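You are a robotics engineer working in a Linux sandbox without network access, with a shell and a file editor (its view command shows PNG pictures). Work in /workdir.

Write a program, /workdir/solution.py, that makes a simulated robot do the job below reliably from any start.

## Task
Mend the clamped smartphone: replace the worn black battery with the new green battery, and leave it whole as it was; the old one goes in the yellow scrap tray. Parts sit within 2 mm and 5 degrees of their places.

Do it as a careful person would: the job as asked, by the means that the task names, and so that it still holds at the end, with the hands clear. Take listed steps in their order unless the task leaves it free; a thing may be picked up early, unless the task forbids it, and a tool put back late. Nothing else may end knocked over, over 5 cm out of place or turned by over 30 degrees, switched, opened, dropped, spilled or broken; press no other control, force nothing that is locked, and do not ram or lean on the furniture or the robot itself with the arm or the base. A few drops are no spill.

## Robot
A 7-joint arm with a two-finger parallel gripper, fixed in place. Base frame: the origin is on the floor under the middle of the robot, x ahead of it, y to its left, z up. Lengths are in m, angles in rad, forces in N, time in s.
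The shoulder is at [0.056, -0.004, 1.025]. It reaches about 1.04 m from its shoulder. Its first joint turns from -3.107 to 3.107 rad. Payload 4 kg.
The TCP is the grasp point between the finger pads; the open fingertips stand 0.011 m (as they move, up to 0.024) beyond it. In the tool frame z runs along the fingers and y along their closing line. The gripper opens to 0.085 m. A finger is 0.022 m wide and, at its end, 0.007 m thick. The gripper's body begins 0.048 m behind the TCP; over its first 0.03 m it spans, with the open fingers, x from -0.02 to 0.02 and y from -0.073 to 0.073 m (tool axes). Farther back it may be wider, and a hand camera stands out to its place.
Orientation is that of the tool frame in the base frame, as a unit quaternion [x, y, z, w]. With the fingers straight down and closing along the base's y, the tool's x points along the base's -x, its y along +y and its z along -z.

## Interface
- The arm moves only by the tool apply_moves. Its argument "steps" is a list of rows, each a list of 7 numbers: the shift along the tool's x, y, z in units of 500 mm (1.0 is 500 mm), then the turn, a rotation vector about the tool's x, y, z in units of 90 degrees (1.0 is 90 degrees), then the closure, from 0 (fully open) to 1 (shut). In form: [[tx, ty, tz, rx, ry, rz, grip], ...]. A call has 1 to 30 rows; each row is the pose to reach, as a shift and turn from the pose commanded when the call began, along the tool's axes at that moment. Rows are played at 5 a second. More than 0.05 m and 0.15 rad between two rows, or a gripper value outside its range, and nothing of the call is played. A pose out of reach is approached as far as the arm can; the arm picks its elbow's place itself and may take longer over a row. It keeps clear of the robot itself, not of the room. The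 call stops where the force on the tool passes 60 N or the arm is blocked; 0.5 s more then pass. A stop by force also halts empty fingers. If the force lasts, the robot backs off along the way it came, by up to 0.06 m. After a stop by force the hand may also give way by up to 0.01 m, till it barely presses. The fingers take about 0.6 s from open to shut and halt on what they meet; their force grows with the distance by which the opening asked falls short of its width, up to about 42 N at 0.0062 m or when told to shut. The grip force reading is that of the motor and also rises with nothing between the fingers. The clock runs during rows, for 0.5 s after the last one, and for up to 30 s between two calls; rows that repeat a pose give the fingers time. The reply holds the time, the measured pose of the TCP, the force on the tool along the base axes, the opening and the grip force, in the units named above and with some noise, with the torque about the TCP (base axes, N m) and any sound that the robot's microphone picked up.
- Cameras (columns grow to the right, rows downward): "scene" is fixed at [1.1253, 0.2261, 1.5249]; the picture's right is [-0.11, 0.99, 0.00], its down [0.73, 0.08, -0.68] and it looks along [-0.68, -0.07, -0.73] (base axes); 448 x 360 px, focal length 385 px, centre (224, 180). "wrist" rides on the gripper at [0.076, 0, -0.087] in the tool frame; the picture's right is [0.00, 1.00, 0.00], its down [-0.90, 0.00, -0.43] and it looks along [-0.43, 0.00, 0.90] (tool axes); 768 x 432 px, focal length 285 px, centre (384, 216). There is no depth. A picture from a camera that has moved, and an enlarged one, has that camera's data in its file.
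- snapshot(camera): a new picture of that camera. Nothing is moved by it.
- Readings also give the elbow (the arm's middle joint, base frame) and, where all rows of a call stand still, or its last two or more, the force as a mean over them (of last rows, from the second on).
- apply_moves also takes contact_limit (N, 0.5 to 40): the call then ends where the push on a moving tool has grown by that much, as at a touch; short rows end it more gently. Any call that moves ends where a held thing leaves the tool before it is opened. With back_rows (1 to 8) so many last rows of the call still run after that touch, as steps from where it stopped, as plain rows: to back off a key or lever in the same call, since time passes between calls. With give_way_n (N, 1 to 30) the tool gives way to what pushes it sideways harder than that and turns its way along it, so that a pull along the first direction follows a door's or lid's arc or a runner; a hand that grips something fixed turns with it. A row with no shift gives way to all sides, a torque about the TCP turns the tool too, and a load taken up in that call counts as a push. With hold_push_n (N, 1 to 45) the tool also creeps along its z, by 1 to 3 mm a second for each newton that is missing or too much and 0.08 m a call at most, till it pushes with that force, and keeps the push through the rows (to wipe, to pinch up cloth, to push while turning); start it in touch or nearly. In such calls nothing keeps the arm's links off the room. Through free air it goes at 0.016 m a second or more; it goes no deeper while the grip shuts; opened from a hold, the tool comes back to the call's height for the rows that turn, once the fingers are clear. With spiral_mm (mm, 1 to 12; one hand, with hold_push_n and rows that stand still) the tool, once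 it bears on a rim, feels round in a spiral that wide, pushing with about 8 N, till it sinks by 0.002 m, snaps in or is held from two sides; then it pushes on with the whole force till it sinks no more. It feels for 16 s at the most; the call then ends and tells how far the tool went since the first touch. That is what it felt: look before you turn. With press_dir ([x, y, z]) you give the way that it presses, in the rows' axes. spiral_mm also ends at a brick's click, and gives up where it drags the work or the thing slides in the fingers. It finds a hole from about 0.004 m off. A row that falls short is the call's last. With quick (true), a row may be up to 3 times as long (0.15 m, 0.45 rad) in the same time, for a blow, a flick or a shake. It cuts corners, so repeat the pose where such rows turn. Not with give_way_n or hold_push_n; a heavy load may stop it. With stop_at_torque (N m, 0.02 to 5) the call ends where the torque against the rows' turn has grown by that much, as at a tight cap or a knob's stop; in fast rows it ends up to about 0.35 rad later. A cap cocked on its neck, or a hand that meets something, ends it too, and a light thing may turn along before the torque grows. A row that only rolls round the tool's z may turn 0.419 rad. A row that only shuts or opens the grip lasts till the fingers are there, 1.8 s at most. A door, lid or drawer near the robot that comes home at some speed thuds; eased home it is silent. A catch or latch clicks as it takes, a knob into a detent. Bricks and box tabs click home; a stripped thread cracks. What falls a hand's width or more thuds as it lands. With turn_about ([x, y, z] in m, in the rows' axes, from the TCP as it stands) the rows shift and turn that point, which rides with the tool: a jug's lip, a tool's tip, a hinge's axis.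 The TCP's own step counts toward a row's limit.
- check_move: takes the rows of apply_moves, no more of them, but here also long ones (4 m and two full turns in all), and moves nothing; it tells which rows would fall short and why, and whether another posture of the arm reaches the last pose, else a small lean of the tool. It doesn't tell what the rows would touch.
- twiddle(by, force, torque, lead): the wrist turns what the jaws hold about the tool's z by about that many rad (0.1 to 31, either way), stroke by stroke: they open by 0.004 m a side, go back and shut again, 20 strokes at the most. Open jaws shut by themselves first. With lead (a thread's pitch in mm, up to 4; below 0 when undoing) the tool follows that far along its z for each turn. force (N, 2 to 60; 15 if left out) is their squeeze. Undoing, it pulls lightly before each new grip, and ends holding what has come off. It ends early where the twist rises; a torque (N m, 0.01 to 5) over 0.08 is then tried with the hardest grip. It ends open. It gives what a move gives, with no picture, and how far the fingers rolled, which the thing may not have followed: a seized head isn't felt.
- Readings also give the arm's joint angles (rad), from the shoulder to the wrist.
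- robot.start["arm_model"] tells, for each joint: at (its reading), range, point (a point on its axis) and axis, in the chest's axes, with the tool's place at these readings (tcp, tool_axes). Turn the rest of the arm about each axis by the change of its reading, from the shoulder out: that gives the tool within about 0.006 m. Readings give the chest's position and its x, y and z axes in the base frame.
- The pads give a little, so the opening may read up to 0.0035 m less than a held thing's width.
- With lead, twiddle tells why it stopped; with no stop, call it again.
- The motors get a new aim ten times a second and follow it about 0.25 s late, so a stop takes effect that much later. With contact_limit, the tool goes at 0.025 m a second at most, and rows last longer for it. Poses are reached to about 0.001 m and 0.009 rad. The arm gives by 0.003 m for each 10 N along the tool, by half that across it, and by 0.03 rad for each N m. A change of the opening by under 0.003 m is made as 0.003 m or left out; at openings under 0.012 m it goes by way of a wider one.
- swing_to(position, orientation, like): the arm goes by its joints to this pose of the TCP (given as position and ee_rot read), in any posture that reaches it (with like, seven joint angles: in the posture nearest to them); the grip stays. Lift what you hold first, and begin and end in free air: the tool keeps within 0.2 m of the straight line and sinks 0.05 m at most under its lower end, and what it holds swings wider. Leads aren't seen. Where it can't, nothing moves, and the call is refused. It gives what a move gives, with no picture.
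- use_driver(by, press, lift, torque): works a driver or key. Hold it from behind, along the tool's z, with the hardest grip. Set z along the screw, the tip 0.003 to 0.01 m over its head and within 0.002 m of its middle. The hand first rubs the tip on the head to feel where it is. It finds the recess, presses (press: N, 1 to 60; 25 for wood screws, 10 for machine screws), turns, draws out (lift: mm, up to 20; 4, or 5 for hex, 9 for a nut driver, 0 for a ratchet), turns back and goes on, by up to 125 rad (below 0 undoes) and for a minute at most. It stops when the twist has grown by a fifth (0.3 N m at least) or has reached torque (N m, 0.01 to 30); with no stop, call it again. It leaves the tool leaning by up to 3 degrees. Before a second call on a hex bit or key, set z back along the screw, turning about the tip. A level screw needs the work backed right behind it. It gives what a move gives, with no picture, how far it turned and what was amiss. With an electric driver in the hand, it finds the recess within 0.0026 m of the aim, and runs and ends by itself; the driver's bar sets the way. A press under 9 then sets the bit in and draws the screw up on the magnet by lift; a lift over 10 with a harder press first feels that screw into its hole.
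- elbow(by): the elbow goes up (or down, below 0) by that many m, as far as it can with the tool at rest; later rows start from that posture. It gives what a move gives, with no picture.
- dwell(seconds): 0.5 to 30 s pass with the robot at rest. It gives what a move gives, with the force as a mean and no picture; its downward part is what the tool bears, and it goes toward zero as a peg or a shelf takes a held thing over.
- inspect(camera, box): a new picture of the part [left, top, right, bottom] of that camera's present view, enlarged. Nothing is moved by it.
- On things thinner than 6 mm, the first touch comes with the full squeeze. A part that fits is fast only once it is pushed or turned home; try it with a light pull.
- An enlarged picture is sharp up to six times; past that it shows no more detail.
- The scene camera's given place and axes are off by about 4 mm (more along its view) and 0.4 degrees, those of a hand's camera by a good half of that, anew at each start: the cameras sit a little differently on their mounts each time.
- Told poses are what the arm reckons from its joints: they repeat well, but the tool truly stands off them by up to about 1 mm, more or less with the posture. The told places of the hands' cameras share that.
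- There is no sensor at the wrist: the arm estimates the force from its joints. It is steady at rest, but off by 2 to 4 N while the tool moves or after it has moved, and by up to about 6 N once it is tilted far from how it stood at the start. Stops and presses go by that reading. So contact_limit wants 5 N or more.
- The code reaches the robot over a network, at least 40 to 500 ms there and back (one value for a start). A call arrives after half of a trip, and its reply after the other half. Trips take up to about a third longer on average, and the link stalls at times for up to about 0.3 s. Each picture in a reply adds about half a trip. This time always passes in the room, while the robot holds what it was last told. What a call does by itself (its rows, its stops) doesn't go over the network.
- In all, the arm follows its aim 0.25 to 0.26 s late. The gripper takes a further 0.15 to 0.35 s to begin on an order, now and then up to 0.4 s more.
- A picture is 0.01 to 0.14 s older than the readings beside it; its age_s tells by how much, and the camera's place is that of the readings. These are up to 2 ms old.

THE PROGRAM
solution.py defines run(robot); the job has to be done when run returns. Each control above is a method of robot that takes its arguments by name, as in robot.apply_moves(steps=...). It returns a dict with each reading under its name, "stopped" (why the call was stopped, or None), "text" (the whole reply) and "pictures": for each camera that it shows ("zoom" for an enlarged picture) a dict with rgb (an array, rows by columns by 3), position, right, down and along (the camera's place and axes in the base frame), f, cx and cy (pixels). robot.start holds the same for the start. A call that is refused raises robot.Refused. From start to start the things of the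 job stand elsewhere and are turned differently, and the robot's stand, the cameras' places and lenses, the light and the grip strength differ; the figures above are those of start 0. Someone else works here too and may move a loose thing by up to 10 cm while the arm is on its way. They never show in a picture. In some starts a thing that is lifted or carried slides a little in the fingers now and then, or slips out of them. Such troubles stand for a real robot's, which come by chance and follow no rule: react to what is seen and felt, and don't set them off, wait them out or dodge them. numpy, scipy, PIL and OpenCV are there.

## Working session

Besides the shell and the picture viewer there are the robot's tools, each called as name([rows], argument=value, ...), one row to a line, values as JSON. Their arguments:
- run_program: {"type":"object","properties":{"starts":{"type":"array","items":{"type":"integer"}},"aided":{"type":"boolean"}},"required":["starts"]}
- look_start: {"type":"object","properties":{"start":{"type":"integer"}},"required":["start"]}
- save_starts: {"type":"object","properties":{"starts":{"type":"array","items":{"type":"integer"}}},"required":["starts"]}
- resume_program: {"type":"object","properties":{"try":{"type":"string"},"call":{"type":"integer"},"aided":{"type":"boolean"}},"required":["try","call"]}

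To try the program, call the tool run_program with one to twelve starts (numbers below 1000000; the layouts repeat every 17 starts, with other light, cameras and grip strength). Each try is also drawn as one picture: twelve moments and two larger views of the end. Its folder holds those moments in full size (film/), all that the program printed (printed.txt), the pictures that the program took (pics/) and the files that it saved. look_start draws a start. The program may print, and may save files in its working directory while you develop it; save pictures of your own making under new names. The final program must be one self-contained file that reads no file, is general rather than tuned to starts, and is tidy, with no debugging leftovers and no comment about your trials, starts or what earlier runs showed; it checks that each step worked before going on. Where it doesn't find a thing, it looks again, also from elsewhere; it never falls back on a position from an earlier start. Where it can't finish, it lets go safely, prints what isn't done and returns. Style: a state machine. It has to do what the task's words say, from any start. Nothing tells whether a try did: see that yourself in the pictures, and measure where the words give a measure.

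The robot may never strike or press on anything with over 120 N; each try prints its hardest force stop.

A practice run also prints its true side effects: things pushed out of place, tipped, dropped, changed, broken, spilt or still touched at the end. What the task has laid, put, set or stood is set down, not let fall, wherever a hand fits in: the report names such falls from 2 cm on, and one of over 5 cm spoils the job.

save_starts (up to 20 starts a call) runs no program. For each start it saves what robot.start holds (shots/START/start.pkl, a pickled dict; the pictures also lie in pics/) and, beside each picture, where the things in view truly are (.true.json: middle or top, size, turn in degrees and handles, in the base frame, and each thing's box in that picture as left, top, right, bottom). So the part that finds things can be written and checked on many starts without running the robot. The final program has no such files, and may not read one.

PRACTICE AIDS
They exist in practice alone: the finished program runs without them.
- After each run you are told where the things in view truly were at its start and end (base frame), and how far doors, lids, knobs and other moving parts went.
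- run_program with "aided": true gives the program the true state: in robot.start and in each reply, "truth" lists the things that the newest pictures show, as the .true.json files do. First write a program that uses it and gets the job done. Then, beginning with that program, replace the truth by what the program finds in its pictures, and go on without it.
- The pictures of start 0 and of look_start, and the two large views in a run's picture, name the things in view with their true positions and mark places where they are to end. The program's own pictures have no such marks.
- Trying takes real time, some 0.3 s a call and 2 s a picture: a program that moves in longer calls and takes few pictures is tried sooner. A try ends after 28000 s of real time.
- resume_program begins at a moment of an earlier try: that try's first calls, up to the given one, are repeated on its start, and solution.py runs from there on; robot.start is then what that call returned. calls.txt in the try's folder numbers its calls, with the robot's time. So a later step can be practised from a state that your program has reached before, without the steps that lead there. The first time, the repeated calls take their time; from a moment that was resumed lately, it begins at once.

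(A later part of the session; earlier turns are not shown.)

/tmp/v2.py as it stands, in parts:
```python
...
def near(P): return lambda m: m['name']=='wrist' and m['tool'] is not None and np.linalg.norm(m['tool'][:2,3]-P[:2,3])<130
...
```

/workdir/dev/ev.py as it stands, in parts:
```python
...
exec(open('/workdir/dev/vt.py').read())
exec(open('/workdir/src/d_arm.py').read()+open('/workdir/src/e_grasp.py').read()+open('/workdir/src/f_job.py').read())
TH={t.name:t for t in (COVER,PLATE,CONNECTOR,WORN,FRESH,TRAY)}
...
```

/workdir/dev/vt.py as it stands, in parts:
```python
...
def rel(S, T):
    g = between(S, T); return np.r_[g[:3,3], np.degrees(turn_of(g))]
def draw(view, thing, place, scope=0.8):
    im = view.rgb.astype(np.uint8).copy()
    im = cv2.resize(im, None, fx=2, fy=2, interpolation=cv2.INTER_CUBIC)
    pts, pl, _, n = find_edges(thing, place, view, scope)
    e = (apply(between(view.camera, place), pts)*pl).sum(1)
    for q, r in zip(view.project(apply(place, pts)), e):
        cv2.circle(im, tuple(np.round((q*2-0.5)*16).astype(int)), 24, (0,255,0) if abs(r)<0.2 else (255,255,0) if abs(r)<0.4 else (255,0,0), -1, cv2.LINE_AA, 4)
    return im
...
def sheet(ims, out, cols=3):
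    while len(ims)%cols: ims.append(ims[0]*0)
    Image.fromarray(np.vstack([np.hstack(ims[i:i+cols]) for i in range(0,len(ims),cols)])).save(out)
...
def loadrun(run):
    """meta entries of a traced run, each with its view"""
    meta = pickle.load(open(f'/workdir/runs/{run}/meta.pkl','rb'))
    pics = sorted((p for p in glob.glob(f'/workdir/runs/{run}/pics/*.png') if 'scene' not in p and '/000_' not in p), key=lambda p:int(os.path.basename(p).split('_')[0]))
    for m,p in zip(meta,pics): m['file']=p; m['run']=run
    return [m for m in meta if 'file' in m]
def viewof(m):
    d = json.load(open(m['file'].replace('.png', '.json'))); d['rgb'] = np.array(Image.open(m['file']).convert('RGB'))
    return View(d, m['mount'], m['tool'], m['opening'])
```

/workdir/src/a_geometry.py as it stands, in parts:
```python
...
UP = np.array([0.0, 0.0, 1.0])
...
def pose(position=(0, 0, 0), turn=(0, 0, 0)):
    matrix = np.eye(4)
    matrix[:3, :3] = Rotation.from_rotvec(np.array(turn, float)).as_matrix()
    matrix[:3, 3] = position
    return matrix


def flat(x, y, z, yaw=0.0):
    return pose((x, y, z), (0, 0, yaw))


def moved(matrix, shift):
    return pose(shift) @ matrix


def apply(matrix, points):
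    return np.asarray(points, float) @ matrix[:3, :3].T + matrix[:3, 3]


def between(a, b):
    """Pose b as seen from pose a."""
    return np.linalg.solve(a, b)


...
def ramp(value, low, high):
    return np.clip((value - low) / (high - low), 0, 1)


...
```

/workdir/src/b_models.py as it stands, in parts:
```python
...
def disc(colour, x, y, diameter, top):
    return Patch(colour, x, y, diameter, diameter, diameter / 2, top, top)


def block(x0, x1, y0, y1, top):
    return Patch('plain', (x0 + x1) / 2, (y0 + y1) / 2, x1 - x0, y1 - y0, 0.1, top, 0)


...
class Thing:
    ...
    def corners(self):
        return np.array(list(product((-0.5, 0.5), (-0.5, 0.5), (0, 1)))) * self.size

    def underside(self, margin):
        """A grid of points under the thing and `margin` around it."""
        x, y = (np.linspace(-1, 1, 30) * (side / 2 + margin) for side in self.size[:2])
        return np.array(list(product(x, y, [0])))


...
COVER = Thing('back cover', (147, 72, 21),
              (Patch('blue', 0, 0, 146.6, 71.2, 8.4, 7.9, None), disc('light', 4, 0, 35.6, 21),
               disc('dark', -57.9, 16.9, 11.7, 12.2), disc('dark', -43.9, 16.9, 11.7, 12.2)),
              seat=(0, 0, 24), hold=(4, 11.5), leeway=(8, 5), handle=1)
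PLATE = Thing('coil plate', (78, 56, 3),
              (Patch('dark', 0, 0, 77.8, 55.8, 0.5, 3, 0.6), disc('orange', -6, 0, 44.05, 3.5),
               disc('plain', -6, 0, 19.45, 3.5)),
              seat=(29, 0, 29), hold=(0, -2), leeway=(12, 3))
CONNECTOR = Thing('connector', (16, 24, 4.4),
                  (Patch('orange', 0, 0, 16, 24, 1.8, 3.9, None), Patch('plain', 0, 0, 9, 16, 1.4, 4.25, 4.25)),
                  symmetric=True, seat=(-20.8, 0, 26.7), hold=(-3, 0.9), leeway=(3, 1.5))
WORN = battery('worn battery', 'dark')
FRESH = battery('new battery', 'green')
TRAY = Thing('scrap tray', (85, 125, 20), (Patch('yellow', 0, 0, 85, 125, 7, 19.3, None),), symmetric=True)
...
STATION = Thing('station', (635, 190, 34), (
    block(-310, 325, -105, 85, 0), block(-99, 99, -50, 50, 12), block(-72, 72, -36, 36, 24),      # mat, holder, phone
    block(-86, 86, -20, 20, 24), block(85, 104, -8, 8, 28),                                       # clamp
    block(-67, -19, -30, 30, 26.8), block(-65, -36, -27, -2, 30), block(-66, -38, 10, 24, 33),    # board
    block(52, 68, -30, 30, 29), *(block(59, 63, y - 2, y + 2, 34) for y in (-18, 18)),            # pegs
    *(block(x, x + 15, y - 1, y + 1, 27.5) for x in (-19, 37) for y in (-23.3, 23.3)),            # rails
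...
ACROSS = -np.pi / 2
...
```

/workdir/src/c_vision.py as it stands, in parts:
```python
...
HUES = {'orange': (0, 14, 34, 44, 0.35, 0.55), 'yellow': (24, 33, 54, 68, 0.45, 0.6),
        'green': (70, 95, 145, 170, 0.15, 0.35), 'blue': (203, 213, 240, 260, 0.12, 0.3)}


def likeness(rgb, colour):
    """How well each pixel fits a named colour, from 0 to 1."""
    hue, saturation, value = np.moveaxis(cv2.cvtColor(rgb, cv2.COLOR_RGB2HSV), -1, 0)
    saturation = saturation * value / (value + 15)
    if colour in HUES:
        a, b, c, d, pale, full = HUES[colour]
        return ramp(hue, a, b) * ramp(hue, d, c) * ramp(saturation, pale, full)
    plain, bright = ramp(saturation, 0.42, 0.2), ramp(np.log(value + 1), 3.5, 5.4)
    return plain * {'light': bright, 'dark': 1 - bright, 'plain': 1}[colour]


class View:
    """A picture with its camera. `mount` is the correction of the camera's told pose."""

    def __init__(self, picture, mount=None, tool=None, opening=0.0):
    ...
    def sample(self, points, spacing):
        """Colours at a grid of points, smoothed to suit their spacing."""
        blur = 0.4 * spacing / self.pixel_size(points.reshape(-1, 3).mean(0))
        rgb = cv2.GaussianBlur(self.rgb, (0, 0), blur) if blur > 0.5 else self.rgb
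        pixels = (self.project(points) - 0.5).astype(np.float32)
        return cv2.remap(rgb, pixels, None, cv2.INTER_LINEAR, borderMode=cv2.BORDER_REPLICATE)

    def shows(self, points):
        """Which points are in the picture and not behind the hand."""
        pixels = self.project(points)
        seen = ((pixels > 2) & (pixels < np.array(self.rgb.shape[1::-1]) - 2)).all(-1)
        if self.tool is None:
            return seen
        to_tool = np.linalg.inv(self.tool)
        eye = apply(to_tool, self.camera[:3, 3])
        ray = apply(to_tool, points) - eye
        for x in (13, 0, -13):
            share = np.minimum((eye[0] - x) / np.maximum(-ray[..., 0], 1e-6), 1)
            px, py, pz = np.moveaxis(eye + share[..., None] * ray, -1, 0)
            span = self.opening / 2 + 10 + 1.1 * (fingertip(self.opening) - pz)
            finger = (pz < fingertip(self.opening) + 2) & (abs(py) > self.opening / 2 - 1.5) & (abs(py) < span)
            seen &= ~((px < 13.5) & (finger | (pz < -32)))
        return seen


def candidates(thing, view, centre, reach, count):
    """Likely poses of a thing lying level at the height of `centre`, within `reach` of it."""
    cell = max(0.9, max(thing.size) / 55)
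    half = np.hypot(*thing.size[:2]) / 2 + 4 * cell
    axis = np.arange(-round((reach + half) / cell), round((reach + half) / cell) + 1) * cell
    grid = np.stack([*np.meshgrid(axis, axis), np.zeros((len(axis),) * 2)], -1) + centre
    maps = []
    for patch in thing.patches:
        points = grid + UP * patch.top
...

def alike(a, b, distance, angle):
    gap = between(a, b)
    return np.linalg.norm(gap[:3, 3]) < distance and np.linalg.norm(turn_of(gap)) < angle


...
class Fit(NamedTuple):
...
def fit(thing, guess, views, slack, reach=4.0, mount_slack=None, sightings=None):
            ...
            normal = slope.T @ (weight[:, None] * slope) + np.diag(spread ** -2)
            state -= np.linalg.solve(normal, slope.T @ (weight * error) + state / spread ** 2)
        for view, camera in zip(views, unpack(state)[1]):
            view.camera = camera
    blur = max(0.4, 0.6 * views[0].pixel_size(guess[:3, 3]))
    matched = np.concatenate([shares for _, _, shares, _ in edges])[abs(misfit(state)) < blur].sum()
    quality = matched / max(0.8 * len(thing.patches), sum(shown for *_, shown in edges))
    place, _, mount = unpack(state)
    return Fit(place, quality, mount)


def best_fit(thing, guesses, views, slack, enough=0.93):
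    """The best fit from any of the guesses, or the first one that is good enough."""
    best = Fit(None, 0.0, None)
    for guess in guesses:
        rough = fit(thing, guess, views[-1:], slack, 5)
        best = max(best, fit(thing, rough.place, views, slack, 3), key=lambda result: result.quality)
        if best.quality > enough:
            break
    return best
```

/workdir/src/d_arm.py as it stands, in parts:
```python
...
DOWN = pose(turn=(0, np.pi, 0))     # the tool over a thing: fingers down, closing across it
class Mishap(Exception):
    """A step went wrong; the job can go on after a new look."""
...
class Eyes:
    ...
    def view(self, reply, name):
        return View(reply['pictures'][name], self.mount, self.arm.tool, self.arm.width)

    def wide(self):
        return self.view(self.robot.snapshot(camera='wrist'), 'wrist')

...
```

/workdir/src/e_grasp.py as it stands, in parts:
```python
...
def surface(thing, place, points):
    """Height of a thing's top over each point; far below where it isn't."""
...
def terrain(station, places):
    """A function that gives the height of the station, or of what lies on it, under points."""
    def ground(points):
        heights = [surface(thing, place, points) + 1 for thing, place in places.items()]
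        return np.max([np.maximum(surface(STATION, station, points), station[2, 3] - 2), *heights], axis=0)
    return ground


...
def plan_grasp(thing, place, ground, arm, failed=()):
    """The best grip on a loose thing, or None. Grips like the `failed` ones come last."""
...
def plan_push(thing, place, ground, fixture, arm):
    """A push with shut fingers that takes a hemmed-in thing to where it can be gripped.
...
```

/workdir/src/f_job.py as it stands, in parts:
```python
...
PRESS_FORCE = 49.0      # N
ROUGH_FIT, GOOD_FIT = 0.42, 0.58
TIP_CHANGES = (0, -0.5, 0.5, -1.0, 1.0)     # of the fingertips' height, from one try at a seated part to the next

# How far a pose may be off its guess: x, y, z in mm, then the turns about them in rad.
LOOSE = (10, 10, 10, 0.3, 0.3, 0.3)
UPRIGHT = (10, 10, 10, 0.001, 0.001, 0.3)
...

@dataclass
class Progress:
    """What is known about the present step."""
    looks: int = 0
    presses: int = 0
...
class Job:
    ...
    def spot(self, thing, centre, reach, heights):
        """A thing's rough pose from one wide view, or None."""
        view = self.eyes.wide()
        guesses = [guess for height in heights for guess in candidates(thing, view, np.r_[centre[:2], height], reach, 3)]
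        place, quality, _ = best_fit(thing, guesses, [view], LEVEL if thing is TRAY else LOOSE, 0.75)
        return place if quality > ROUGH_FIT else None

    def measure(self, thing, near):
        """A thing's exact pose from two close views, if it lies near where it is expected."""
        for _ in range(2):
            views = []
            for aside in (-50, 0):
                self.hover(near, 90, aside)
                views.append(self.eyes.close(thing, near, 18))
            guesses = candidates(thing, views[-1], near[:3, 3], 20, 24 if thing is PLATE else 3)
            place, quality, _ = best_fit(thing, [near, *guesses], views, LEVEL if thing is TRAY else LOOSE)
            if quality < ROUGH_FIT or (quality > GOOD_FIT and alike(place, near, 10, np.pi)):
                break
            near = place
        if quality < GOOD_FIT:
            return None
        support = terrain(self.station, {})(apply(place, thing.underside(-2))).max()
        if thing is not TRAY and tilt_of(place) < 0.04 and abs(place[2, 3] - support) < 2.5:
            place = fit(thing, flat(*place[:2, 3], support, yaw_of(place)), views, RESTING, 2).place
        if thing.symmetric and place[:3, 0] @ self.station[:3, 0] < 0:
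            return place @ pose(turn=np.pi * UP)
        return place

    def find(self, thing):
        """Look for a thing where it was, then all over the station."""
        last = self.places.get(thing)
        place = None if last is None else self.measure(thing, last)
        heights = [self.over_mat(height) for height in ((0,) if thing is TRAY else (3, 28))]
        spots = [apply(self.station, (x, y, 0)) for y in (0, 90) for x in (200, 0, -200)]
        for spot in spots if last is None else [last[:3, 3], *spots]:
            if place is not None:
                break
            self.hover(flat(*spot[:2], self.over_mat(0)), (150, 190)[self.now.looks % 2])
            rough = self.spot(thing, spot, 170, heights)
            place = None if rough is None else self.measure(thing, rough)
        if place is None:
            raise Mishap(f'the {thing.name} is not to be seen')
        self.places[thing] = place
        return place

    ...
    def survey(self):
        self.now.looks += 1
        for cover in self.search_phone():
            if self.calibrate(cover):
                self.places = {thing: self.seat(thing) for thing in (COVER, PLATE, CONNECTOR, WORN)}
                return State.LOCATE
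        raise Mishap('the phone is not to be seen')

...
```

```bash
cd /workdir; python - <<'E'
import re
p='src/c_vision.py'; s=open(p).read()
old=s[s.index('def candidates('):s.index('def alike(')]
new='''def candidates(thing, view, centre, reach, count, slopes=(np.eye(4),)):
    """Likely poses of a thing within `reach` of `centre`, lying on one of the `slopes` through that point."""
    cell = max(0.9, max(thing.size) / 55)
    margin = round(np.hypot(*thing.size[:2]) / 2 / cell) + 4
    axis = np.arange(-round(reach / cell) - margin, round(reach / cell) + margin + 1) * cell
    grid = np.stack([*np.meshgrid(axis, axis), np.zeros((len(axis),) * 2)], -1)
    planes = [moved(slope, centre) for slope in slopes]
    maps = [[view.match(apply(plane, grid + UP * patch.top), cell, patch.colour) for patch in thing.patches]
            for plane in planes]
    kx, ky = np.meshgrid(*[np.arange(-margin, margin + 1) * cell] * 2)
    found = []
    for yaw in np.radians(np.arange(0, 360, 7.5)):
        x, y = kx * np.cos(yaw) + ky * np.sin(yaw), ky * np.cos(yaw) - kx * np.sin(yaw)
        kernels = []
        for k, patch in enumerate(thing.patches):
            inside, distance = thing.bare(k, x, y), patch.distance(x, y)
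            around = (distance > 0) & (distance < 3 * cell)
            kernels.append((inside / inside.sum() - 0.6 * around / around.sum()).astype(np.float32))
        for plane, matches in zip(planes, maps):
            score = np.prod([0.05 + np.maximum(cv2.matchTemplate(match, kernel, cv2.TM_CCORR), 0)
                             for match, kernel in zip(matches, kernels)], axis=0)
            row, column = np.unravel_index(score.argmax(), score.shape)
            found.append((score.max() ** (1 / len(kernels)), plane @ flat(*grid[row + margin, column + margin], yaw)))
    best = []
    for score, place in sorted(found, key=lambda entry: -entry[0]):
        if score > 0.25 and len(best) < count and not any(alike(place, other, 10, 0.2) for other in best):
            best.append(place)
    return best


def body_match(thing, place, view):
    """How well the face of a thing at `place` shows its main colour."""
    body = thing.patches[0]
    x, y = np.meshgrid(*(np.linspace(-0.4, 0.4, 12) * side for side in (body.length, body.width)))
    points = apply(place, np.stack([x + body.x, y, np.full(x.shape, body.top)], -1))
    seen = thing.bare(0, x + body.x, y) & view.shows(points)
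    return view.match(points, 1, body.colour)[seen].sum() / max(seen.sum(), 1)


'''
s=s.replace(old,new)
s=s.replace('''    def shows(self, points):''','''    def match(self, points, spacing, colour):
        """How well a grid of points is seen to have a colour."""
        return (likeness(self.sample(points, spacing), colour) * self.shows(points)).astype(np.float32)

    def shows(self, points):''')
s=s.replace('''    return Fit(place, quality, mount)
''','''    return Fit(place, quality * ramp(body_match(thing, place, views[-1]), 0.1, 0.28), mount)
''')
open(p,'w').write(s)
p='src/b_models.py'; s=open(p).read()
s=s.replace('''    def underside(self, margin):''','''    def bare(self, k, x, y):
        """Which points lie on patch `k` and under no later one."""
        own, *later = (patch.distance(x, y) < 0 for patch in self.patches[k:])
        return own & ~np.any(later, axis=0)

    def underside(self, margin):''')
open(p,'w').write(s)
E
cat > /tmp/t1.py <<'E'
exec(open('/workdir/dev/ev.py').read().split("if __name__")[0])
ms=[m for m in loadrun('024_start9') if m['call']>224][:14]
SL=[pose(turn=0.45*np.array([np.cos(a),np.sin(a),0])) for a in np.arange(8)*np.pi/4]
for m in ms:
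    print(m['call'],m['name'],m.get('kind'),m.get('thing'))
S=ms[0]['station']
for m in ms:
    if m['name']=='wrist':
        v=viewof(m); t=time.time()
        c=candidates(WORN,v,apply(S,(104,8,10)),170,6,SL); print(time.time()-t)
        for g in c:
            r=best_fit(WORN,[g],[v],LOOSE); print(rel(S,g).round(0),None if r.place is None else rel(S,r.place).round(1),round(r.quality,2))
        break
a,b=[m for m in ms if m.get('thing')=='worn battery'][:2]
vs=[viewof(a),viewof(b)]; t=time.time()
c=candidates(WORN,vs[1],apply(S,(104,8,10)),35,8,SL); print(time.time()-t)
for g in c:
    r=best_fit(WORN,[g],vs,LOOSE); print(rel(S,g).round(0),None if r.place is None else rel(S,r.place).round(1),round(r.quality,2))
r=best_fit(WORN,c,vs,LOOSE)
sheet([cv2.resize(draw(v,WORN,r.place),(768,432)) for v in vs],'/tmp/a.png',2)
E
python /tmp/t1.py
```

```text
227 zoom measure scrap tray
230 zoom measure scrap tray
233 zoom measure worn battery
236 zoom measure worn battery
238 wrist None None
240 wrist None None
243 zoom measure worn battery
246 zoom measure worn battery
250 zoom measure scrap tray
253 zoom measure scrap tray
256 zoom measure worn battery
259 zoom measure worn battery
263 zoom measure scrap tray
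266 zoom measure scrap tray
1.788623332977295
[111.   2.   9. -14.  22.  22.] [106.    4.5  22.6 -15.3  31.7  14.6] 0.85
[  62.  -10.  -11.   35.   -7. -154.] [  58.7   -9.9    4.2   37.7   -1.6 -155.2] 0.41
[  58.   -9.    0.   20.  -30. -154.] [  55.    -8.6   11.6   13.6  -25.2 -159.6] 0.37
[  58.   -9.    2.    9.   34. -147.] [  54.2   -8.9   16.6   10.9   33.8 -153. ] 0.4
[  63.  -13.  -11.   30.   20. -154.] [  61.   -12.5    1.9   39.1   22.5 -154. ] 0.43
[  56.  -12.   20.  -17.   30. -147.] [  54.1  -11.7   23.4   -7.8   37.3 -148.4] 0.35
0.967721700668335
[111.   2.   9. -14.  22.  22.] [105.6   4.5  22.7 -15.4  31.6  14.7] 0.91
[112.   3.   6.   5.  25.  22.] [105.6   4.5  22.7 -15.4  31.6  14.7] 0.91
[109.   8.   8. -17.  19.   8.] [105.6   4.5  22.7 -15.4  31.6  14.7] 0.91
[116.  -3.   4.   2.  26.   8.] [109.8  -8.7  25.6 -15.   31.8  15.1] 0.46
[111.   4.   7.   8.  25.  37.] [108.2   3.6  17.5   2.2  34.8  29.5] 0.37
[110.   5.   9. -19.  17.  -7.] [104.5   5.1  24.9 -19.1  31.2  11.4] 0.66
[110.   3.   9. -12.  24.  37.] [105.6   4.5  22.7 -15.4  31.6  14.7] 0.91
[119.  -2.  15. -26.   3.  15.] [120.1  -1.9  12.5 -38.    0.5   9.1] 0.22
```

View /tmp/a.png

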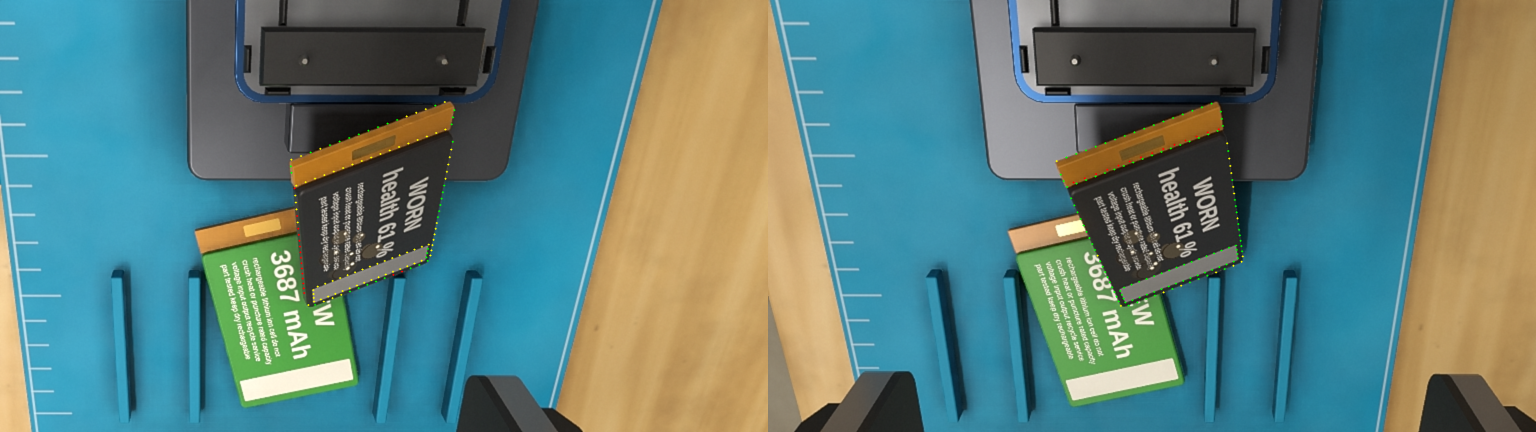

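```bash
cd /workdir; python - <<'E'
p='src/c_vision.py'; s=open(p).read()
s=s.replace('''        'green': (70, 95, 145, 170, 0.15, 0.35), 'blue': (203, 213, 240, 260, 0.12, 0.3)}
''','''        'green': (70, 95, 145, 170, 0.15, 0.35), 'blue': (203, 213, 240, 260, 0.12, 0.3)}

ROUGH_FIT, GOOD_FIT, SURE_FIT, PERFECT_FIT = 0.42, 0.58, 0.75, 0.93     # shares of the outlines that match

# How far a pose may be off its guess: x, y, z in mm, then the turns about them in rad.
LOOSE = (10, 10, 10, 0.3, 0.3, 0.3)
UPRIGHT = (10, 10, 10, 0.001, 0.001, 0.3)
LEVEL = (10, 10, 0.05, 0.001, 0.001, 0.3)
RESTING = (10, 10, 0.4, 0.01, 0.01, 0.3)
HELD = (5, 0.7, 5, 0.02, 0.1, 0.02)
HELD_BY_KNOB = (5, 0.7, 5, 0.02, 0.1, 0.1)
MOUNT = (2.5, 2.5, 4, 0.005, 0.005, 0.005)

# The planes on which a thing is sought that leans on something.
SLOPES = [pose(turn=(tilt * np.cos(way), tilt * np.sin(way), 0))
          for tilt, way in product((0.4, 0.8), np.arange(8) * np.pi / 4)]
''')
s=s.replace('enough=0.93','enough=PERFECT_FIT')
s+='''

def recognise(thing, views, centres, reach, expected=(), enough=PERFECT_FIT):
    """The best fit of a thing as it is expected, or level within `reach` of a centre, or leaning there."""
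    count = 24 if thing is PLATE and expected else 3        # its coil looks alike at all turns
    level = [guess for centre in centres for guess in candidates(thing, views[-1], centre, reach, count)]
    best = best_fit(thing, [*expected, *level], views, LEVEL if thing is TRAY else LOOSE, enough)
    if best.quality < SURE_FIT and thing is not TRAY:
        leaning = candidates(thing, views[-1], np.mean(centres, axis=0), reach + 10, 8, SLOPES)
        best = max(best, best_fit(thing, leaning, views, LOOSE, enough), key=lambda result: result.quality)
    return best
'''
open(p,'w').write(s)
p='src/f_job.py'; s=open(p).read()
a=s.index('ROUGH_FIT, GOOD_FIT'); s=s[:a]+s[s.index('TIP_CHANGES ='):]
a=s.index('\n# How far a pose may be off'); b=s.index('\n\n@dataclass\nclass Progress'); s=s[:a]+s[b:]
a=s.index('        view = self.eyes.wide()\n'); b=s.index('        return place if quality > ROUGH_FIT')
s=s[:a]+'''        centres = [np.r_[centre[:2], height] for height in heights]
        place, quality, _ = recognise(thing, [self.eyes.wide()], centres, reach, enough=SURE_FIT)
'''+s[b:]
a=s.index('            guesses = candidates(thing, views[-1], near'); b=s.index('            if quality < ROUGH_FIT or')
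s=s[:a]+'''            place, quality, _ = recognise(thing, views, [near[:3, 3]], 20, [near])
'''+s[b:]
s=s.replace("raise Mishap(f'the {thing.name} is not to be seen')","raise Mishap(f'no sight of the {thing.name}')")
s=s.replace("raise Mishap('the phone is not to be seen')","raise Mishap('no sight of the phone')")
open(p,'w').write(s)
E
sed -n 25,50p src/f_job.py; cat /tmp/pl.py | head -50
```

```text
         (FRESH, Goal.SEAT), (CONNECTOR, Goal.SEAT), (PLATE, Goal.SEAT), (COVER, Goal.SEAT), (WORN, Goal.TRAY))

LOOKS_PER_STEP = 12
FREE_HEIGHT = 95.0      # of the empty hand's TCP over the mat
LOW_THINGS = 20.0       # height up to which loose things may stand anywhere on the mat
CLEARANCE = 7.0         # under a carried part
PRESS_FORCE = 49.0      # N
TIP_CHANGES = (0, -0.5, 0.5, -1.0, 1.0)     # of the fingertips' height, from one try at a seated part to the next


@dataclass
class Progress:
    """What is known about the present step."""
    looks: int = 0
    presses: int = 0
    snapped: bool = False
    failed_grasps: list = field(default_factory=list)


def station_under(cover):
    return flat(*cover[:2, 3], cover[2, 3] - COVER.seat[2], yaw_of(cover))


class Job:
    def __init__(self, robot):
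        self.arm = Arm(robot)
exec(open('/workdir/dev/vt.py').read()); exec(open('/workdir/src/d_arm.py').read()); exec(open('/workdir/src/e_grasp.py').read())
class A:
    def reaches(self,t): return True
S=np.eye(4); ground=terrain(S,{TRAY:flat(262,-12,0)})
def test(tag,P):
    t=time.time(); g=plan_grasp(FRESH,P,ground,A())
    if g: print(tag, 'off',between(P,g.tool)[:3,3],'roll %.1f'%np.degrees(turn_of(between(P,g.tool@DOWN)))[0],'yaw %.0f'%np.degrees(turn_of(between(P,g.tool@DOWN)))[2],'open',g.opening,'score %.2f'%g.score,'%.1fs'%(time.time()-t))
    else:
        p=plan_push(FRESH,P,ground,terrain(S,{}),A()); print(tag,'PUSH',p and (p[0][:3,3],p[1]),'%.1fs'%(time.time()-t))
def P(u,v,z,yaw,roll=0,pitch=0): return flat(u,v,z,np.radians(yaw))@pose(turn=np.radians((roll,pitch,0)))
for tag,p in dict(s0=P(140.3,18.6,6.5,-2.4,16.5),s1=P(165,-17.1,4.1,-14,-9.2),s4=P(178.6,-29.2,4.5,0,-11),s5=P(140,-39,5.5,-1,-14),s6=P(141,-11,0,-13),s8=P(142.4,-17.7,0,1),s9=P(150.2,-16.9,0,14),s10=P(153.3,-29,4.2,-3,-10),s11=P(144.9,-18.6,0,-4),s12=P(165.8,7,4.5,-18,9),s15=P(152.8,-24.4,3.5,-9,-8),s14=P(134.7,-55,7,-4),k1=P(164.5,-16,0,-10),k2=P(160.5,-19.2,0,-4.6),k3=P(165,-21,0,0),k4=P(165,-12,0,0),k5=P(178,-21,0,0),k6=P(152,-21.5,0,0)).items(): test(tag,p)
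if len(sys.argv)>1: sys.exit()
rng=np.random.default_rng(0); n=dict(g=0,t=0,p=0,x=0); 
box=np.array(list(product(*[np.linspace(-0.5,0.5,30)]*2,[0])))*FRESH.size
while sum(n.values())<100:
    p=P(rng.uniform(136,185),rng.uniform(-24,0),0,rng.normal(0,9)); g2=terrain(S,{TRAY:flat(rng.uniform(260,276),-12,0)})
    if (g2(apply(p,box))>0.1).any(): continue
    g=plan_grasp(FRESH,p,g2,A())
    k='g' if g and g.span==g.width else 't' if g else 'p' if plan_push(FRESH,p,g2,terrain(S,{}),A()) else 'x'
    n[k]+=1
    if k=='x': print(rel(S,p))
print(n)
```

```bash
cd /workdir; cat > /tmp/t2.py <<'E'
exec(open('/workdir/dev/ev.py').read().split("if __name__")[0])
ms=[m for m in loadrun('024_start16') if m.get('thing')=='worn battery' or m.get('thing')=='connector' or m['name']=='wrist']
for m in ms[:30]: print(m['call'],m['name'],m.get('kind'),m.get('thing'),rel(m['station'],m['tool']@DOWN).round(0), None if m.get('place') is None else rel(m['station'],m['place']).round(1))
E
python /tmp/t2.py; grep -n "DROP conn" -A75 runs/024_start16/trace.txt | grep -v "  fit " | cut -c1-170 | head -60
```

```text
316:## DROP connector (-52.9 -12.5 43.6 | -2.4 0.3 1.5)
317-    mv (-55.1 -11.6 68.7 | -2.5 -0.3 1.5) e [ 0.1 -0.3  0.3] F [ 1 -1  2] w 32.8 gf 0
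318-    mv (-55.1 -11.6 68.8 | -2.5 -0.2 1.5) e [ 0.1 -0.3  0.4] F [ 1 -1  3] w 16.0 gf 0
319-    mv (-55.1 -11.6 68.8 | -2.5 -0.2 1.5) e [ 0.1 -0.3  0.4] F [ 1 -1  3] w 16.0 gf 0
320-!! MISHAP it slipped out of the fingers
321-== recover connector t=207.3 call=191
322-    mv (-55.1 -11.6 68.8 | -2.5 -0.2 1.5) e [ 0.1 -0.3  0.4] F [ 1 -1  3] w 22.7 gf 0
323-    mv (-55.3 -11.3 98.5 | -2.4 -0.2 1.5) e [-0.   0.   0.1] F [ 1 -1  0] w 22.7 gf 0
324-== locate connector t=209.8 call=193
325-    mv (-52.4 -62.6 133.5 | 0.0 -0.0 0.1) e [ 0.3 -0.1 -0.1] F [ 0 -3  0] w 85.1 gf 0
326-      TRUE battery connector (-53.0 -8.2 27.6 | 0.0 -0.0 -1.9) tilt 0
327-    mv (-53.5 -11.9 133.7 | -0.3 0.0 0.1) e [-0.5  0.4  0. ] F [ 1 -3  1] w 85.1 gf 0
332-    mv (-52.6 -58.2 117.9 | 0.0 -0.0 0.1) e [-0.  -0.5 -0.3] F [ 1 -3  2] w 85.1 gf 0
333-    mv (-52.6 -7.3 118.0 | -0.3 0.0 0.1) e [ 0.   0.1 -0.2] F [ 1 -3  0] w 85.1 gf 0
337-  measured connector (-53.1 -7.7 29.8 | -0.1 0.2 -2.5)
338-== grasp connector t=219.1 call=205
339-  plan ('(-53.1 -7.7 54.8 | -0.0 -0.0 -92.5)', 16, np.float64(24.0), np.float64(3.39)) 0.4s
340-    mv (-53.0 -7.3 79.9 | -0.2 0.2 -92.5) e [ 0.1  0.2 -0.1] F [ 1 -3  0] w 24.4 gf 0
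341-    mv (-52.2 -7.5 68.5 | -0.2 0.2 -92.4) e [ 1.   0.2 -0.3] F [ 1 -2  2] w 24.4 gf 0
342-    mv (-52.4 -7.5 68.9 | -0.1 0.4 -92.4) e [0.7 0.2 0.1] F [ 1 -2  2] w 24.4 gf 0
343-    mv (-53.9 -7.8 54.6 | -0.2 0.2 -92.4) e [-0.4 -0.1 -0.1] F [ 0 -2  2] w 24.4 gf 0
344-  lowered gap -0.13
345-    mv (-53.9 -7.3 56.7 | -0.1 0.2 -92.4) e [-0.4  0.4  2. ] F [ 2 -3  4] w 14.3 gf 0
346-    mv (-53.8 -7.0 56.9 | 0.0 0.3 -92.4) e [-0.3  0.8  2.2] F [ 2 -4  5] w 8.7 gf 0
347-!! MISHAP the fingers did not close on it
348-== recover connector t=228.8 call=211
349-    mv (-53.4 -7.5 85.4 | 0.0 0.3 -92.4) e [0.  0.2 0.5] F [ 1 -2 -2] w 8.7 gf 0
350-== locate connector t=230.3 call=212
351-    mv (-53.6 -8.4 95.1 | -0.1 0.4 -92.4) e [-0.2 -0.7  0.1] F [ 2 -2 -1] w 8.7 gf 0
352-    mv (-53.6 -57.7 119.7 | 0.3 -0.0 0.2) e [-0.3 -0.  -0.1] F [ 1 -3  0] w 84.8 gf 0
353-      TRUE battery connector (-53.7 -7.5 27.6 | 0.0 -0.0 -1.9) tilt 0
354-    mv (-53.1 -7.3 119.4 | 0.0 -0.0 0.1) e [ 0.   0.3 -0.3] F [ 1 -3  1] w 84.8 gf 0
358-  measured connector (-54.0 -7.6 29.8 | -0.1 0.1 -2.3)
359-== grasp connector t=237.7 call=219
360-  plan ('(-54.4 -16.6 54.8 | -0.0 -0.0 -92.3)', 16, np.float64(24.0), np.float64(3.12)) 0.5s
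361-    mv (-54.8 -16.4 79.8 | -0.0 0.1 -92.5) e [-0.3  0.1 -0.2] F [ 0 -3 -1] w 24.4 gf 0
362-    mv (-54.5 -16.8 69.6 | -0.0 -0.0 -92.5) e [-0.2 -0.2  0.8] F [ 1 -1  0] w 24.4 gf 0
363-    mv (-54.1 -16.9 69.3 | 0.0 -0.0 -92.4) e [ 0.2 -0.3  0.5] F [ 1 -2  0] w 24.4 gf 0
364-    mv (-54.1 -16.7 54.8 | 0.0 -0.0 -92.4) e [ 0.4 -0.2  0.2] F [ 1 -2  0] w 24.4 gf 0
365-  lowered gap 0.24
366-    mv (-54.1 -17.0 56.9 | 0.0 -0.0 -92.4) e [0. 0. 0.] F [ 0 -2  0] w 14.3 gf 0 stopped in row 1: the force on the tool passed its limit at 60 N (the 
367-!! MISHAP the hand met something
368-== recover connector t=246.3 call=224
369-    mv (-54.4 -16.7 87.2 | 0.0 -0.0 -92.4) e [-0.2  0.2  0.2] F [ 0 -2  0] w 14.3 gf 0
370-== locate connector t=247.7 call=225
371-    mv (-54.3 -16.4 94.9 | 0.0 -0.0 -92.4) e [-0.2  0.5 -0.1] F [ 0 -2  1] w 14.3 gf 0
372-    mv (-54.2 -57.5 119.8 | 0.3 0.1 0.1) e [-0.1  0.1  0. ] F [ 2 -3  1] w 84.8 gf 0
373-      TRUE battery connector (-53.0 -8.2 27.6 | 0.0 -0.0 -3.9) tilt 0
374-    mv (-53.6 -7.5 119.2 | -0.0 0.1 -0.1) e [ 0.3  0.1 -0.4] F [-1 -4  1] w 84.8 gf 0
378-  measured connector (-53.1 -7.3 29.7 | -0.0 0.1 -3.6)
379-== grasp connector t=254.7 call=232
380-  plan ('(-53.1 -7.3 54.7 | -0.0 -0.0 -100.5)', 16, np.float64(26.76864069008658), np.float64(2.99)) 2.1s
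381-    mv (-53.4 -6.8 80.0 | -0.2 0.1 -100.4) e [-0.3  0.4 -0. ] F [ 1 -3  0] w 27.2 gf 0
382-    mv (-52.9 -7.2 68.3 | -0.2 0.1 -100.4) e [ 0.2  0.2 -0.4] F [ 1 -3  1] w 27.2 gf 0
383-    mv (-52.9 -7.3 68.5 | -0.2 0.1 -100.4) e [ 0.1  0.1 -0.2] F [ 1 -3  1] w 27.2 gf 0
384-    mv (-52.8 -7.1 54.7 | -0.2 0.1 -100.4) e [ 0.3  0.3 -0.1] F [ 0 -3  1] w 27.2 gf 0
385-  lowered gap -0.11
386-    mv (-52.7 -7.2 54.6 | -0.2 0.1 -100.8) e [ 0.4  0.2 -0.2] F [ 0 -3  1] w 17.1 gf 0
387-    mv (-54.3 -7.5 57.1 | -0.2 -0.1 -100.8) e [0. 0. 0.] F [ 3 -2  1] w 8.4 gf 0 stopped in row 1: the force on the tool passed its limit at 60 N (the 
388-!! MISHAP the hand met somethingTraceback (most recent call last):
    m, n = a.shape[-2:]
    ^^^^
ValueError: not enough values to unpack (expected 2, got 0)

During handling of the above exception, another exception occurred:

Traceback (most recent call last):
  File "/tmp/t2.py", line 3, in <module>
    for m in ms[:30]: print(m['call'],m['name'],m.get('kind'),m.get('thing'),rel(m['station'],m['tool']@DOWN).round(0), None if m.get('place') is None else rel(m['station'],m['place']).round(1))
                                                                             ~~~^^^^^^^^^^^^^^^^^^^^^^^^^^^^^
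  File "<string>", line 21, in rel
  File "<string>", line 44, in between
numpy.linalg.LinAlgError: 0-dimensional array given. Array must be at least two-dimensional
```

```bash
cd /workdir; cat > /tmp/t2.py <<'E'
exec(open('/workdir/dev/ev.py').read().split("if __name__")[0])
import collections
out=[]
for run in ('023_start12','024_start7'):
    ms=[m for m in loadrun(run) if m.get('station') is not None and m.get('thing') in('connector',) and m.get('kind')=='measure']
    for m in ms[:4]: print(run,m['call'],m['name'],m.get('kind'),m.get('thing'),rel(m['station'],m['tool']@DOWN).round(0))
    for m in ms[:2]:
        v=viewof(m); S=m['station']
        x,y=np.meshgrid(np.arange(-90,10,0.14),np.arange(45,-45,-0.14))
        im=v.sample(apply(S,np.stack([x,y,np.full(x.shape,27.0)],-1)),0.1)
        im=np.clip(255*(im/255)**0.6,0,255).astype(np.uint8).copy()
        out.append(im)
Image.fromarray(np.vstack([np.hstack(out[:2]),np.hstack(out[2:])])).save('/tmp/a.png')
E
python /tmp/t2.py
```

```text
023_start12 109 zoom measure connector [-22. -49. 117.   0.  -0.  -0.]
023_start12 112 zoom measure connector [-21.  -0. 117.  -0.   0.   0.]
023_start12 137 zoom measure connector [-121.  -50.   94.   -0.   -0.    0.]
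023_start12 140 zoom measure connector [-120.   -0.   95.   -0.   -0.    0.]
024_start7 174 zoom measure connector [-21. -51. 116.   0.   0.   0.]
024_start7 177 zoom measure connector [-20.  -0. 117.   0.   0.   0.]
024_start7 205 zoom measure connector [-59. -44. 121.  -0.   0.  -0.]
024_start7 208 zoom measure connector [-59.   6. 120.  -0.   0.   0.]
```

View /tmp/a.png

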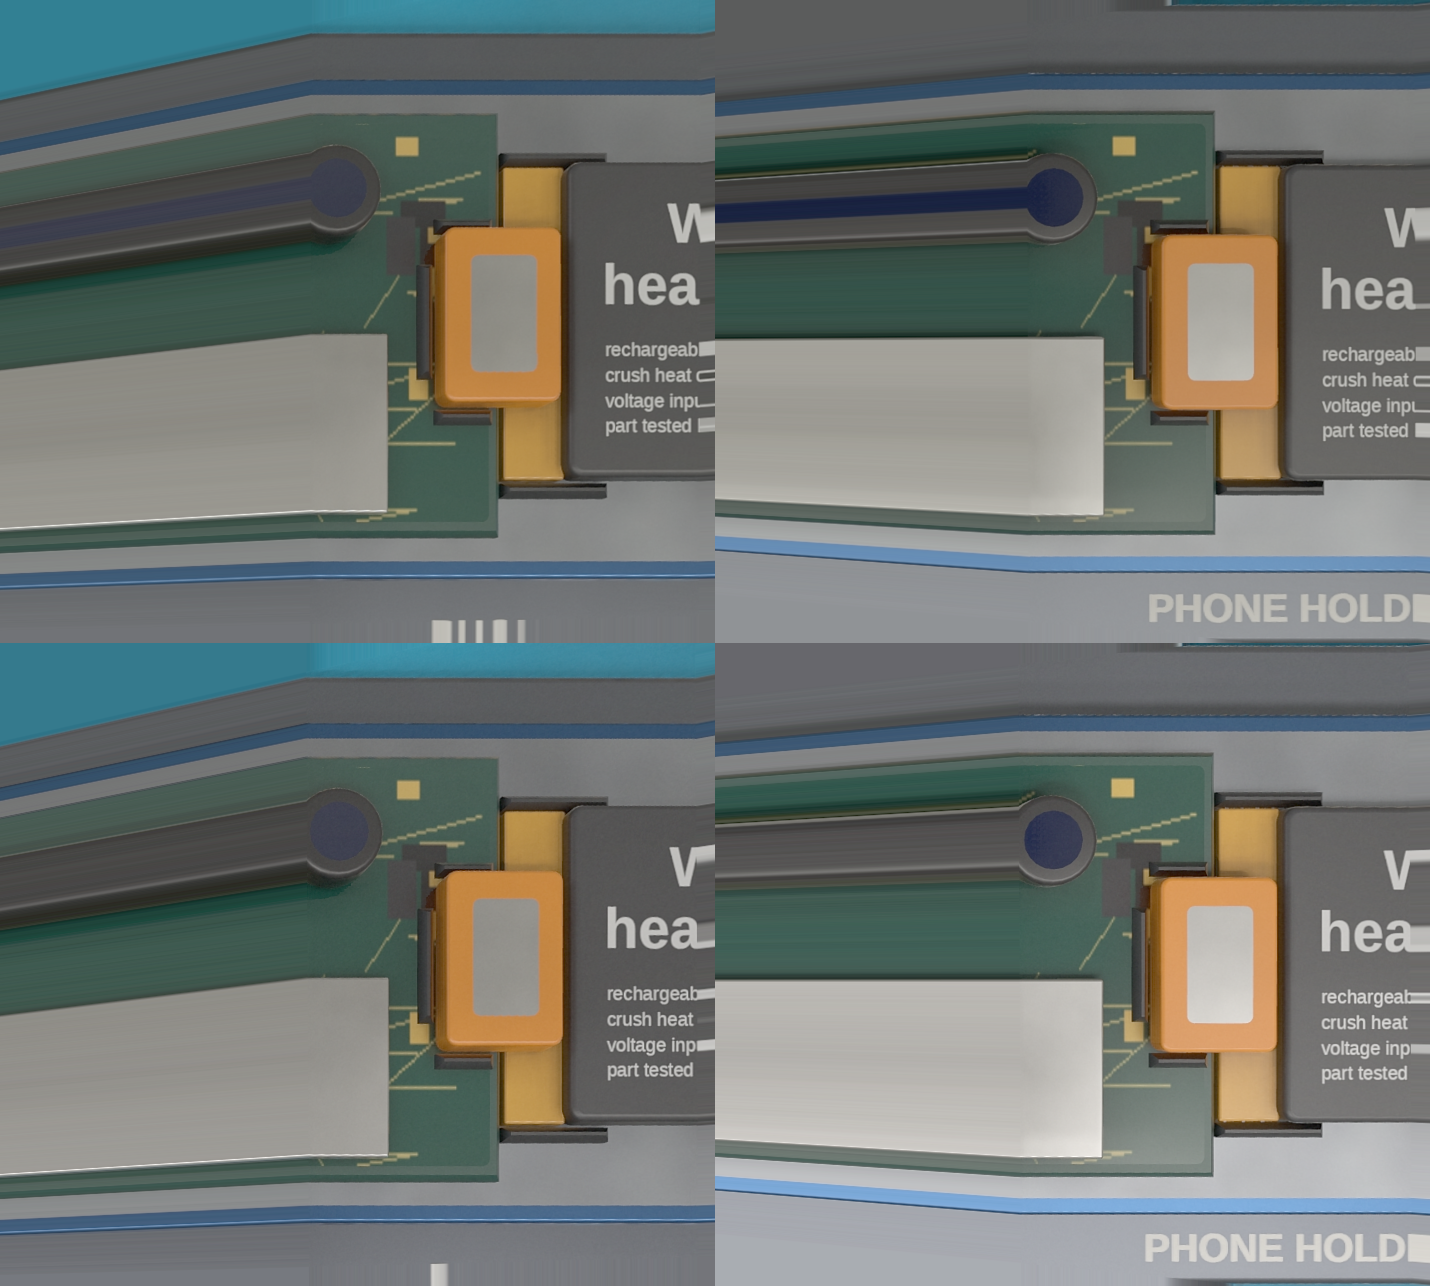

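```bash
cd /workdir; python - <<'E'
p='src/b_models.py'; s=open(p).read()
old=s[s.index("    block(-67, -19, -30, 30, 26.8)"):s.index("    block(52, 68")]
new='''    block(-67, -19, -30, 30, 26.1), block(-65, -36, -27, -2, 27.6), block(-32, -19, -14, 14, 27),  # board, can, socket
    *(disc('plain', x, 16.9, 13, 31.5) for x in (-57.9, -43.9)),                                  # lenses
'''
s=s.replace(old,new); open(p,'w').write(s)
E
cat > /tmp/mc.py <<'E'
import sys
exec(open('/workdir/dev/ev.py').read().split("if __name__")[0])
from scipy.optimize import linprog
class A:
    def reaches(self,t): return True
S=np.eye(4)
def rest(thing,x,y,yaw,ground):
    place=flat(x,y,0,yaw); loc=thing.underside(-0.3)
    for _ in range(3):
        pts=apply(place,loc); h=ground(pts); d=pts[:,:2]-(x,y)
        r=linprog([1,0,0],A_ub=-np.c_[np.ones(len(d)),d],b_ub=-h,bounds=[(None,None),(-1.5,1.5),(-1.5,1.5)])
        z,a,b=r.x; n=np.array([-a,-b,1]); n/=np.linalg.norm(n); ax=np.cross(UP,n); s=np.linalg.norm(ax)
        place=pose((x,y,z),ax/max(s,1e-9)*np.arcsin(s))@flat(0,0,0,yaw)
    return place
def P(u,v,z,yaw,roll=0,pitch=0): return flat(u,v,z,np.radians(yaw))@pose(turn=np.radians((roll,pitch,0)))
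NEW=[P(140.3,18.6,6.5,-2.4,16.5),P(165,-17.1,4.1,-14,-9.2),P(178.6,-29.2,4.5,0,-11),P(140,-39,5.5,-1,-14),P(141,-11,0,-13),P(150.2,-16.9,0,14),P(165.8,7,4.5,-18,9),P(148,-60,7,0),P(174,34,7,0)]
rng=np.random.default_rng(int(sys.argv[3]) if len(sys.argv)>3 else 0)
key=sys.argv[1]; n=dict(g=0,t=0,p=0,x=0,done=0)
for i in range(int(sys.argv[2])):
    places={TRAY:flat(rng.uniform(260,276),-12,0),FRESH:NEW[rng.integers(len(NEW))],COVER:flat(-180,-10,0,ACROSS)}
    s=rng.uniform(0,1)
    if key=='worn': th,a,b=WORN,(17,0,0),(places[TRAY][0,3],-12,0)
    if key=='new': th,a,b=FRESH,(17,0,0),(*places.pop(FRESH)[:2,3],0)
    if key=='plate': th,a,b=PLATE,(29,0,0),(-262,-35,ACROSS); places[WORN]=pose(WORN.seat); places[CONNECTOR]=pose(CONNECTOR.seat)
    if key=='conn': th,a,b=CONNECTOR,(-21,0,0),(-121,0,0); places[WORN]=pose(WORN.seat)
    if key=='cover': th,a,b=COVER,(0,0,0),(-180,-10,ACROSS); places.pop(COVER); places.update({t:pose(t.seat) for t in (WORN,PLATE,CONNECTOR)})
    x,y,yaw=np.array(a)*(1-s)+s*np.array(b)+rng.normal(0,1,3)*(4,7,0.15)
    ground=terrain(S,places); place=rest(th,x,y,yaw,lambda p:np.max([surface(t,q,p) for t,q in [*places.items(),(STATION,S)]],axis=0))
    if th is WORN:
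        xx,yy,z=apply(between(places[TRAY],place),WORN.corners()).T
        if TRAY.patches[0].distance(xx,yy).max()<0 and z.max()<20: n['done']+=1; continue
    g=plan_grasp(th,place,ground,A())
    k='g' if g and g.span==g.width else 't' if g else 'p' if plan_push(th,place,ground,terrain(S,{}),A()) else 'x'
    n[k]+=1
    if k in 'px': print(k,rel(S,place).round(0), rel(S,places[FRESH]).round(0) if th is WORN else '')
print(key,n)
E
(python /tmp/mc.py worn 80 > /tmp/o1; python /tmp/mc.py plate 50 >/tmp/o3) & (python /tmp/mc.py new 60 > /tmp/o2; python /tmp/mc.py conn 60 > /tmp/o4; python /tmp/mc.py cover 30 > /tmp/o5); wait; cat /tmp/o[1-5]
```

```text
x [142. -10.   0.   0.   0.  -3.] [148. -60.   7.   0.   0.   0.]
p [177. -14.   0.   0.   0.  -4.] [148. -60.   7.   0.   0.   0.]
worn {'g': 78, 't': 0, 'p': 1, 'x': 1, 'done': 0}
new {'g': 60, 't': 0, 'p': 0, 'x': 0, 'done': 0}
plate {'g': 50, 't': 0, 'p': 0, 'x': 0, 'done': 0}
p [-90.  -1.  18.  -1. -54.  -1.] 
p [-72.   9.  25.  -0.  -9.   7.] 
p [-105.   -5.    0.    0.    0.   -4.] 
p [-70.  -4.  26.  -0. -16.  -3.] 
p [-104.    3.    6.   -1.  -47.    3.] 
p [-70.  -1.  26.  -1. -16.  -7.] 
p [-101.   -2.   10.   -8.  -55.   14.] 
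p [-88.  -1.  21.   2. -56.  -4.] 
p [-89.   6.  20.   3. -56.  -5.] 
p [-71.  -5.  26.  -1. -15. -11.] 
conn {'g': 48, 't': 2, 'p': 10, 'x': 0, 'done': 0}
cover {'g': 30, 't': 0, 'p': 0, 'x': 0, 'done': 0}
```

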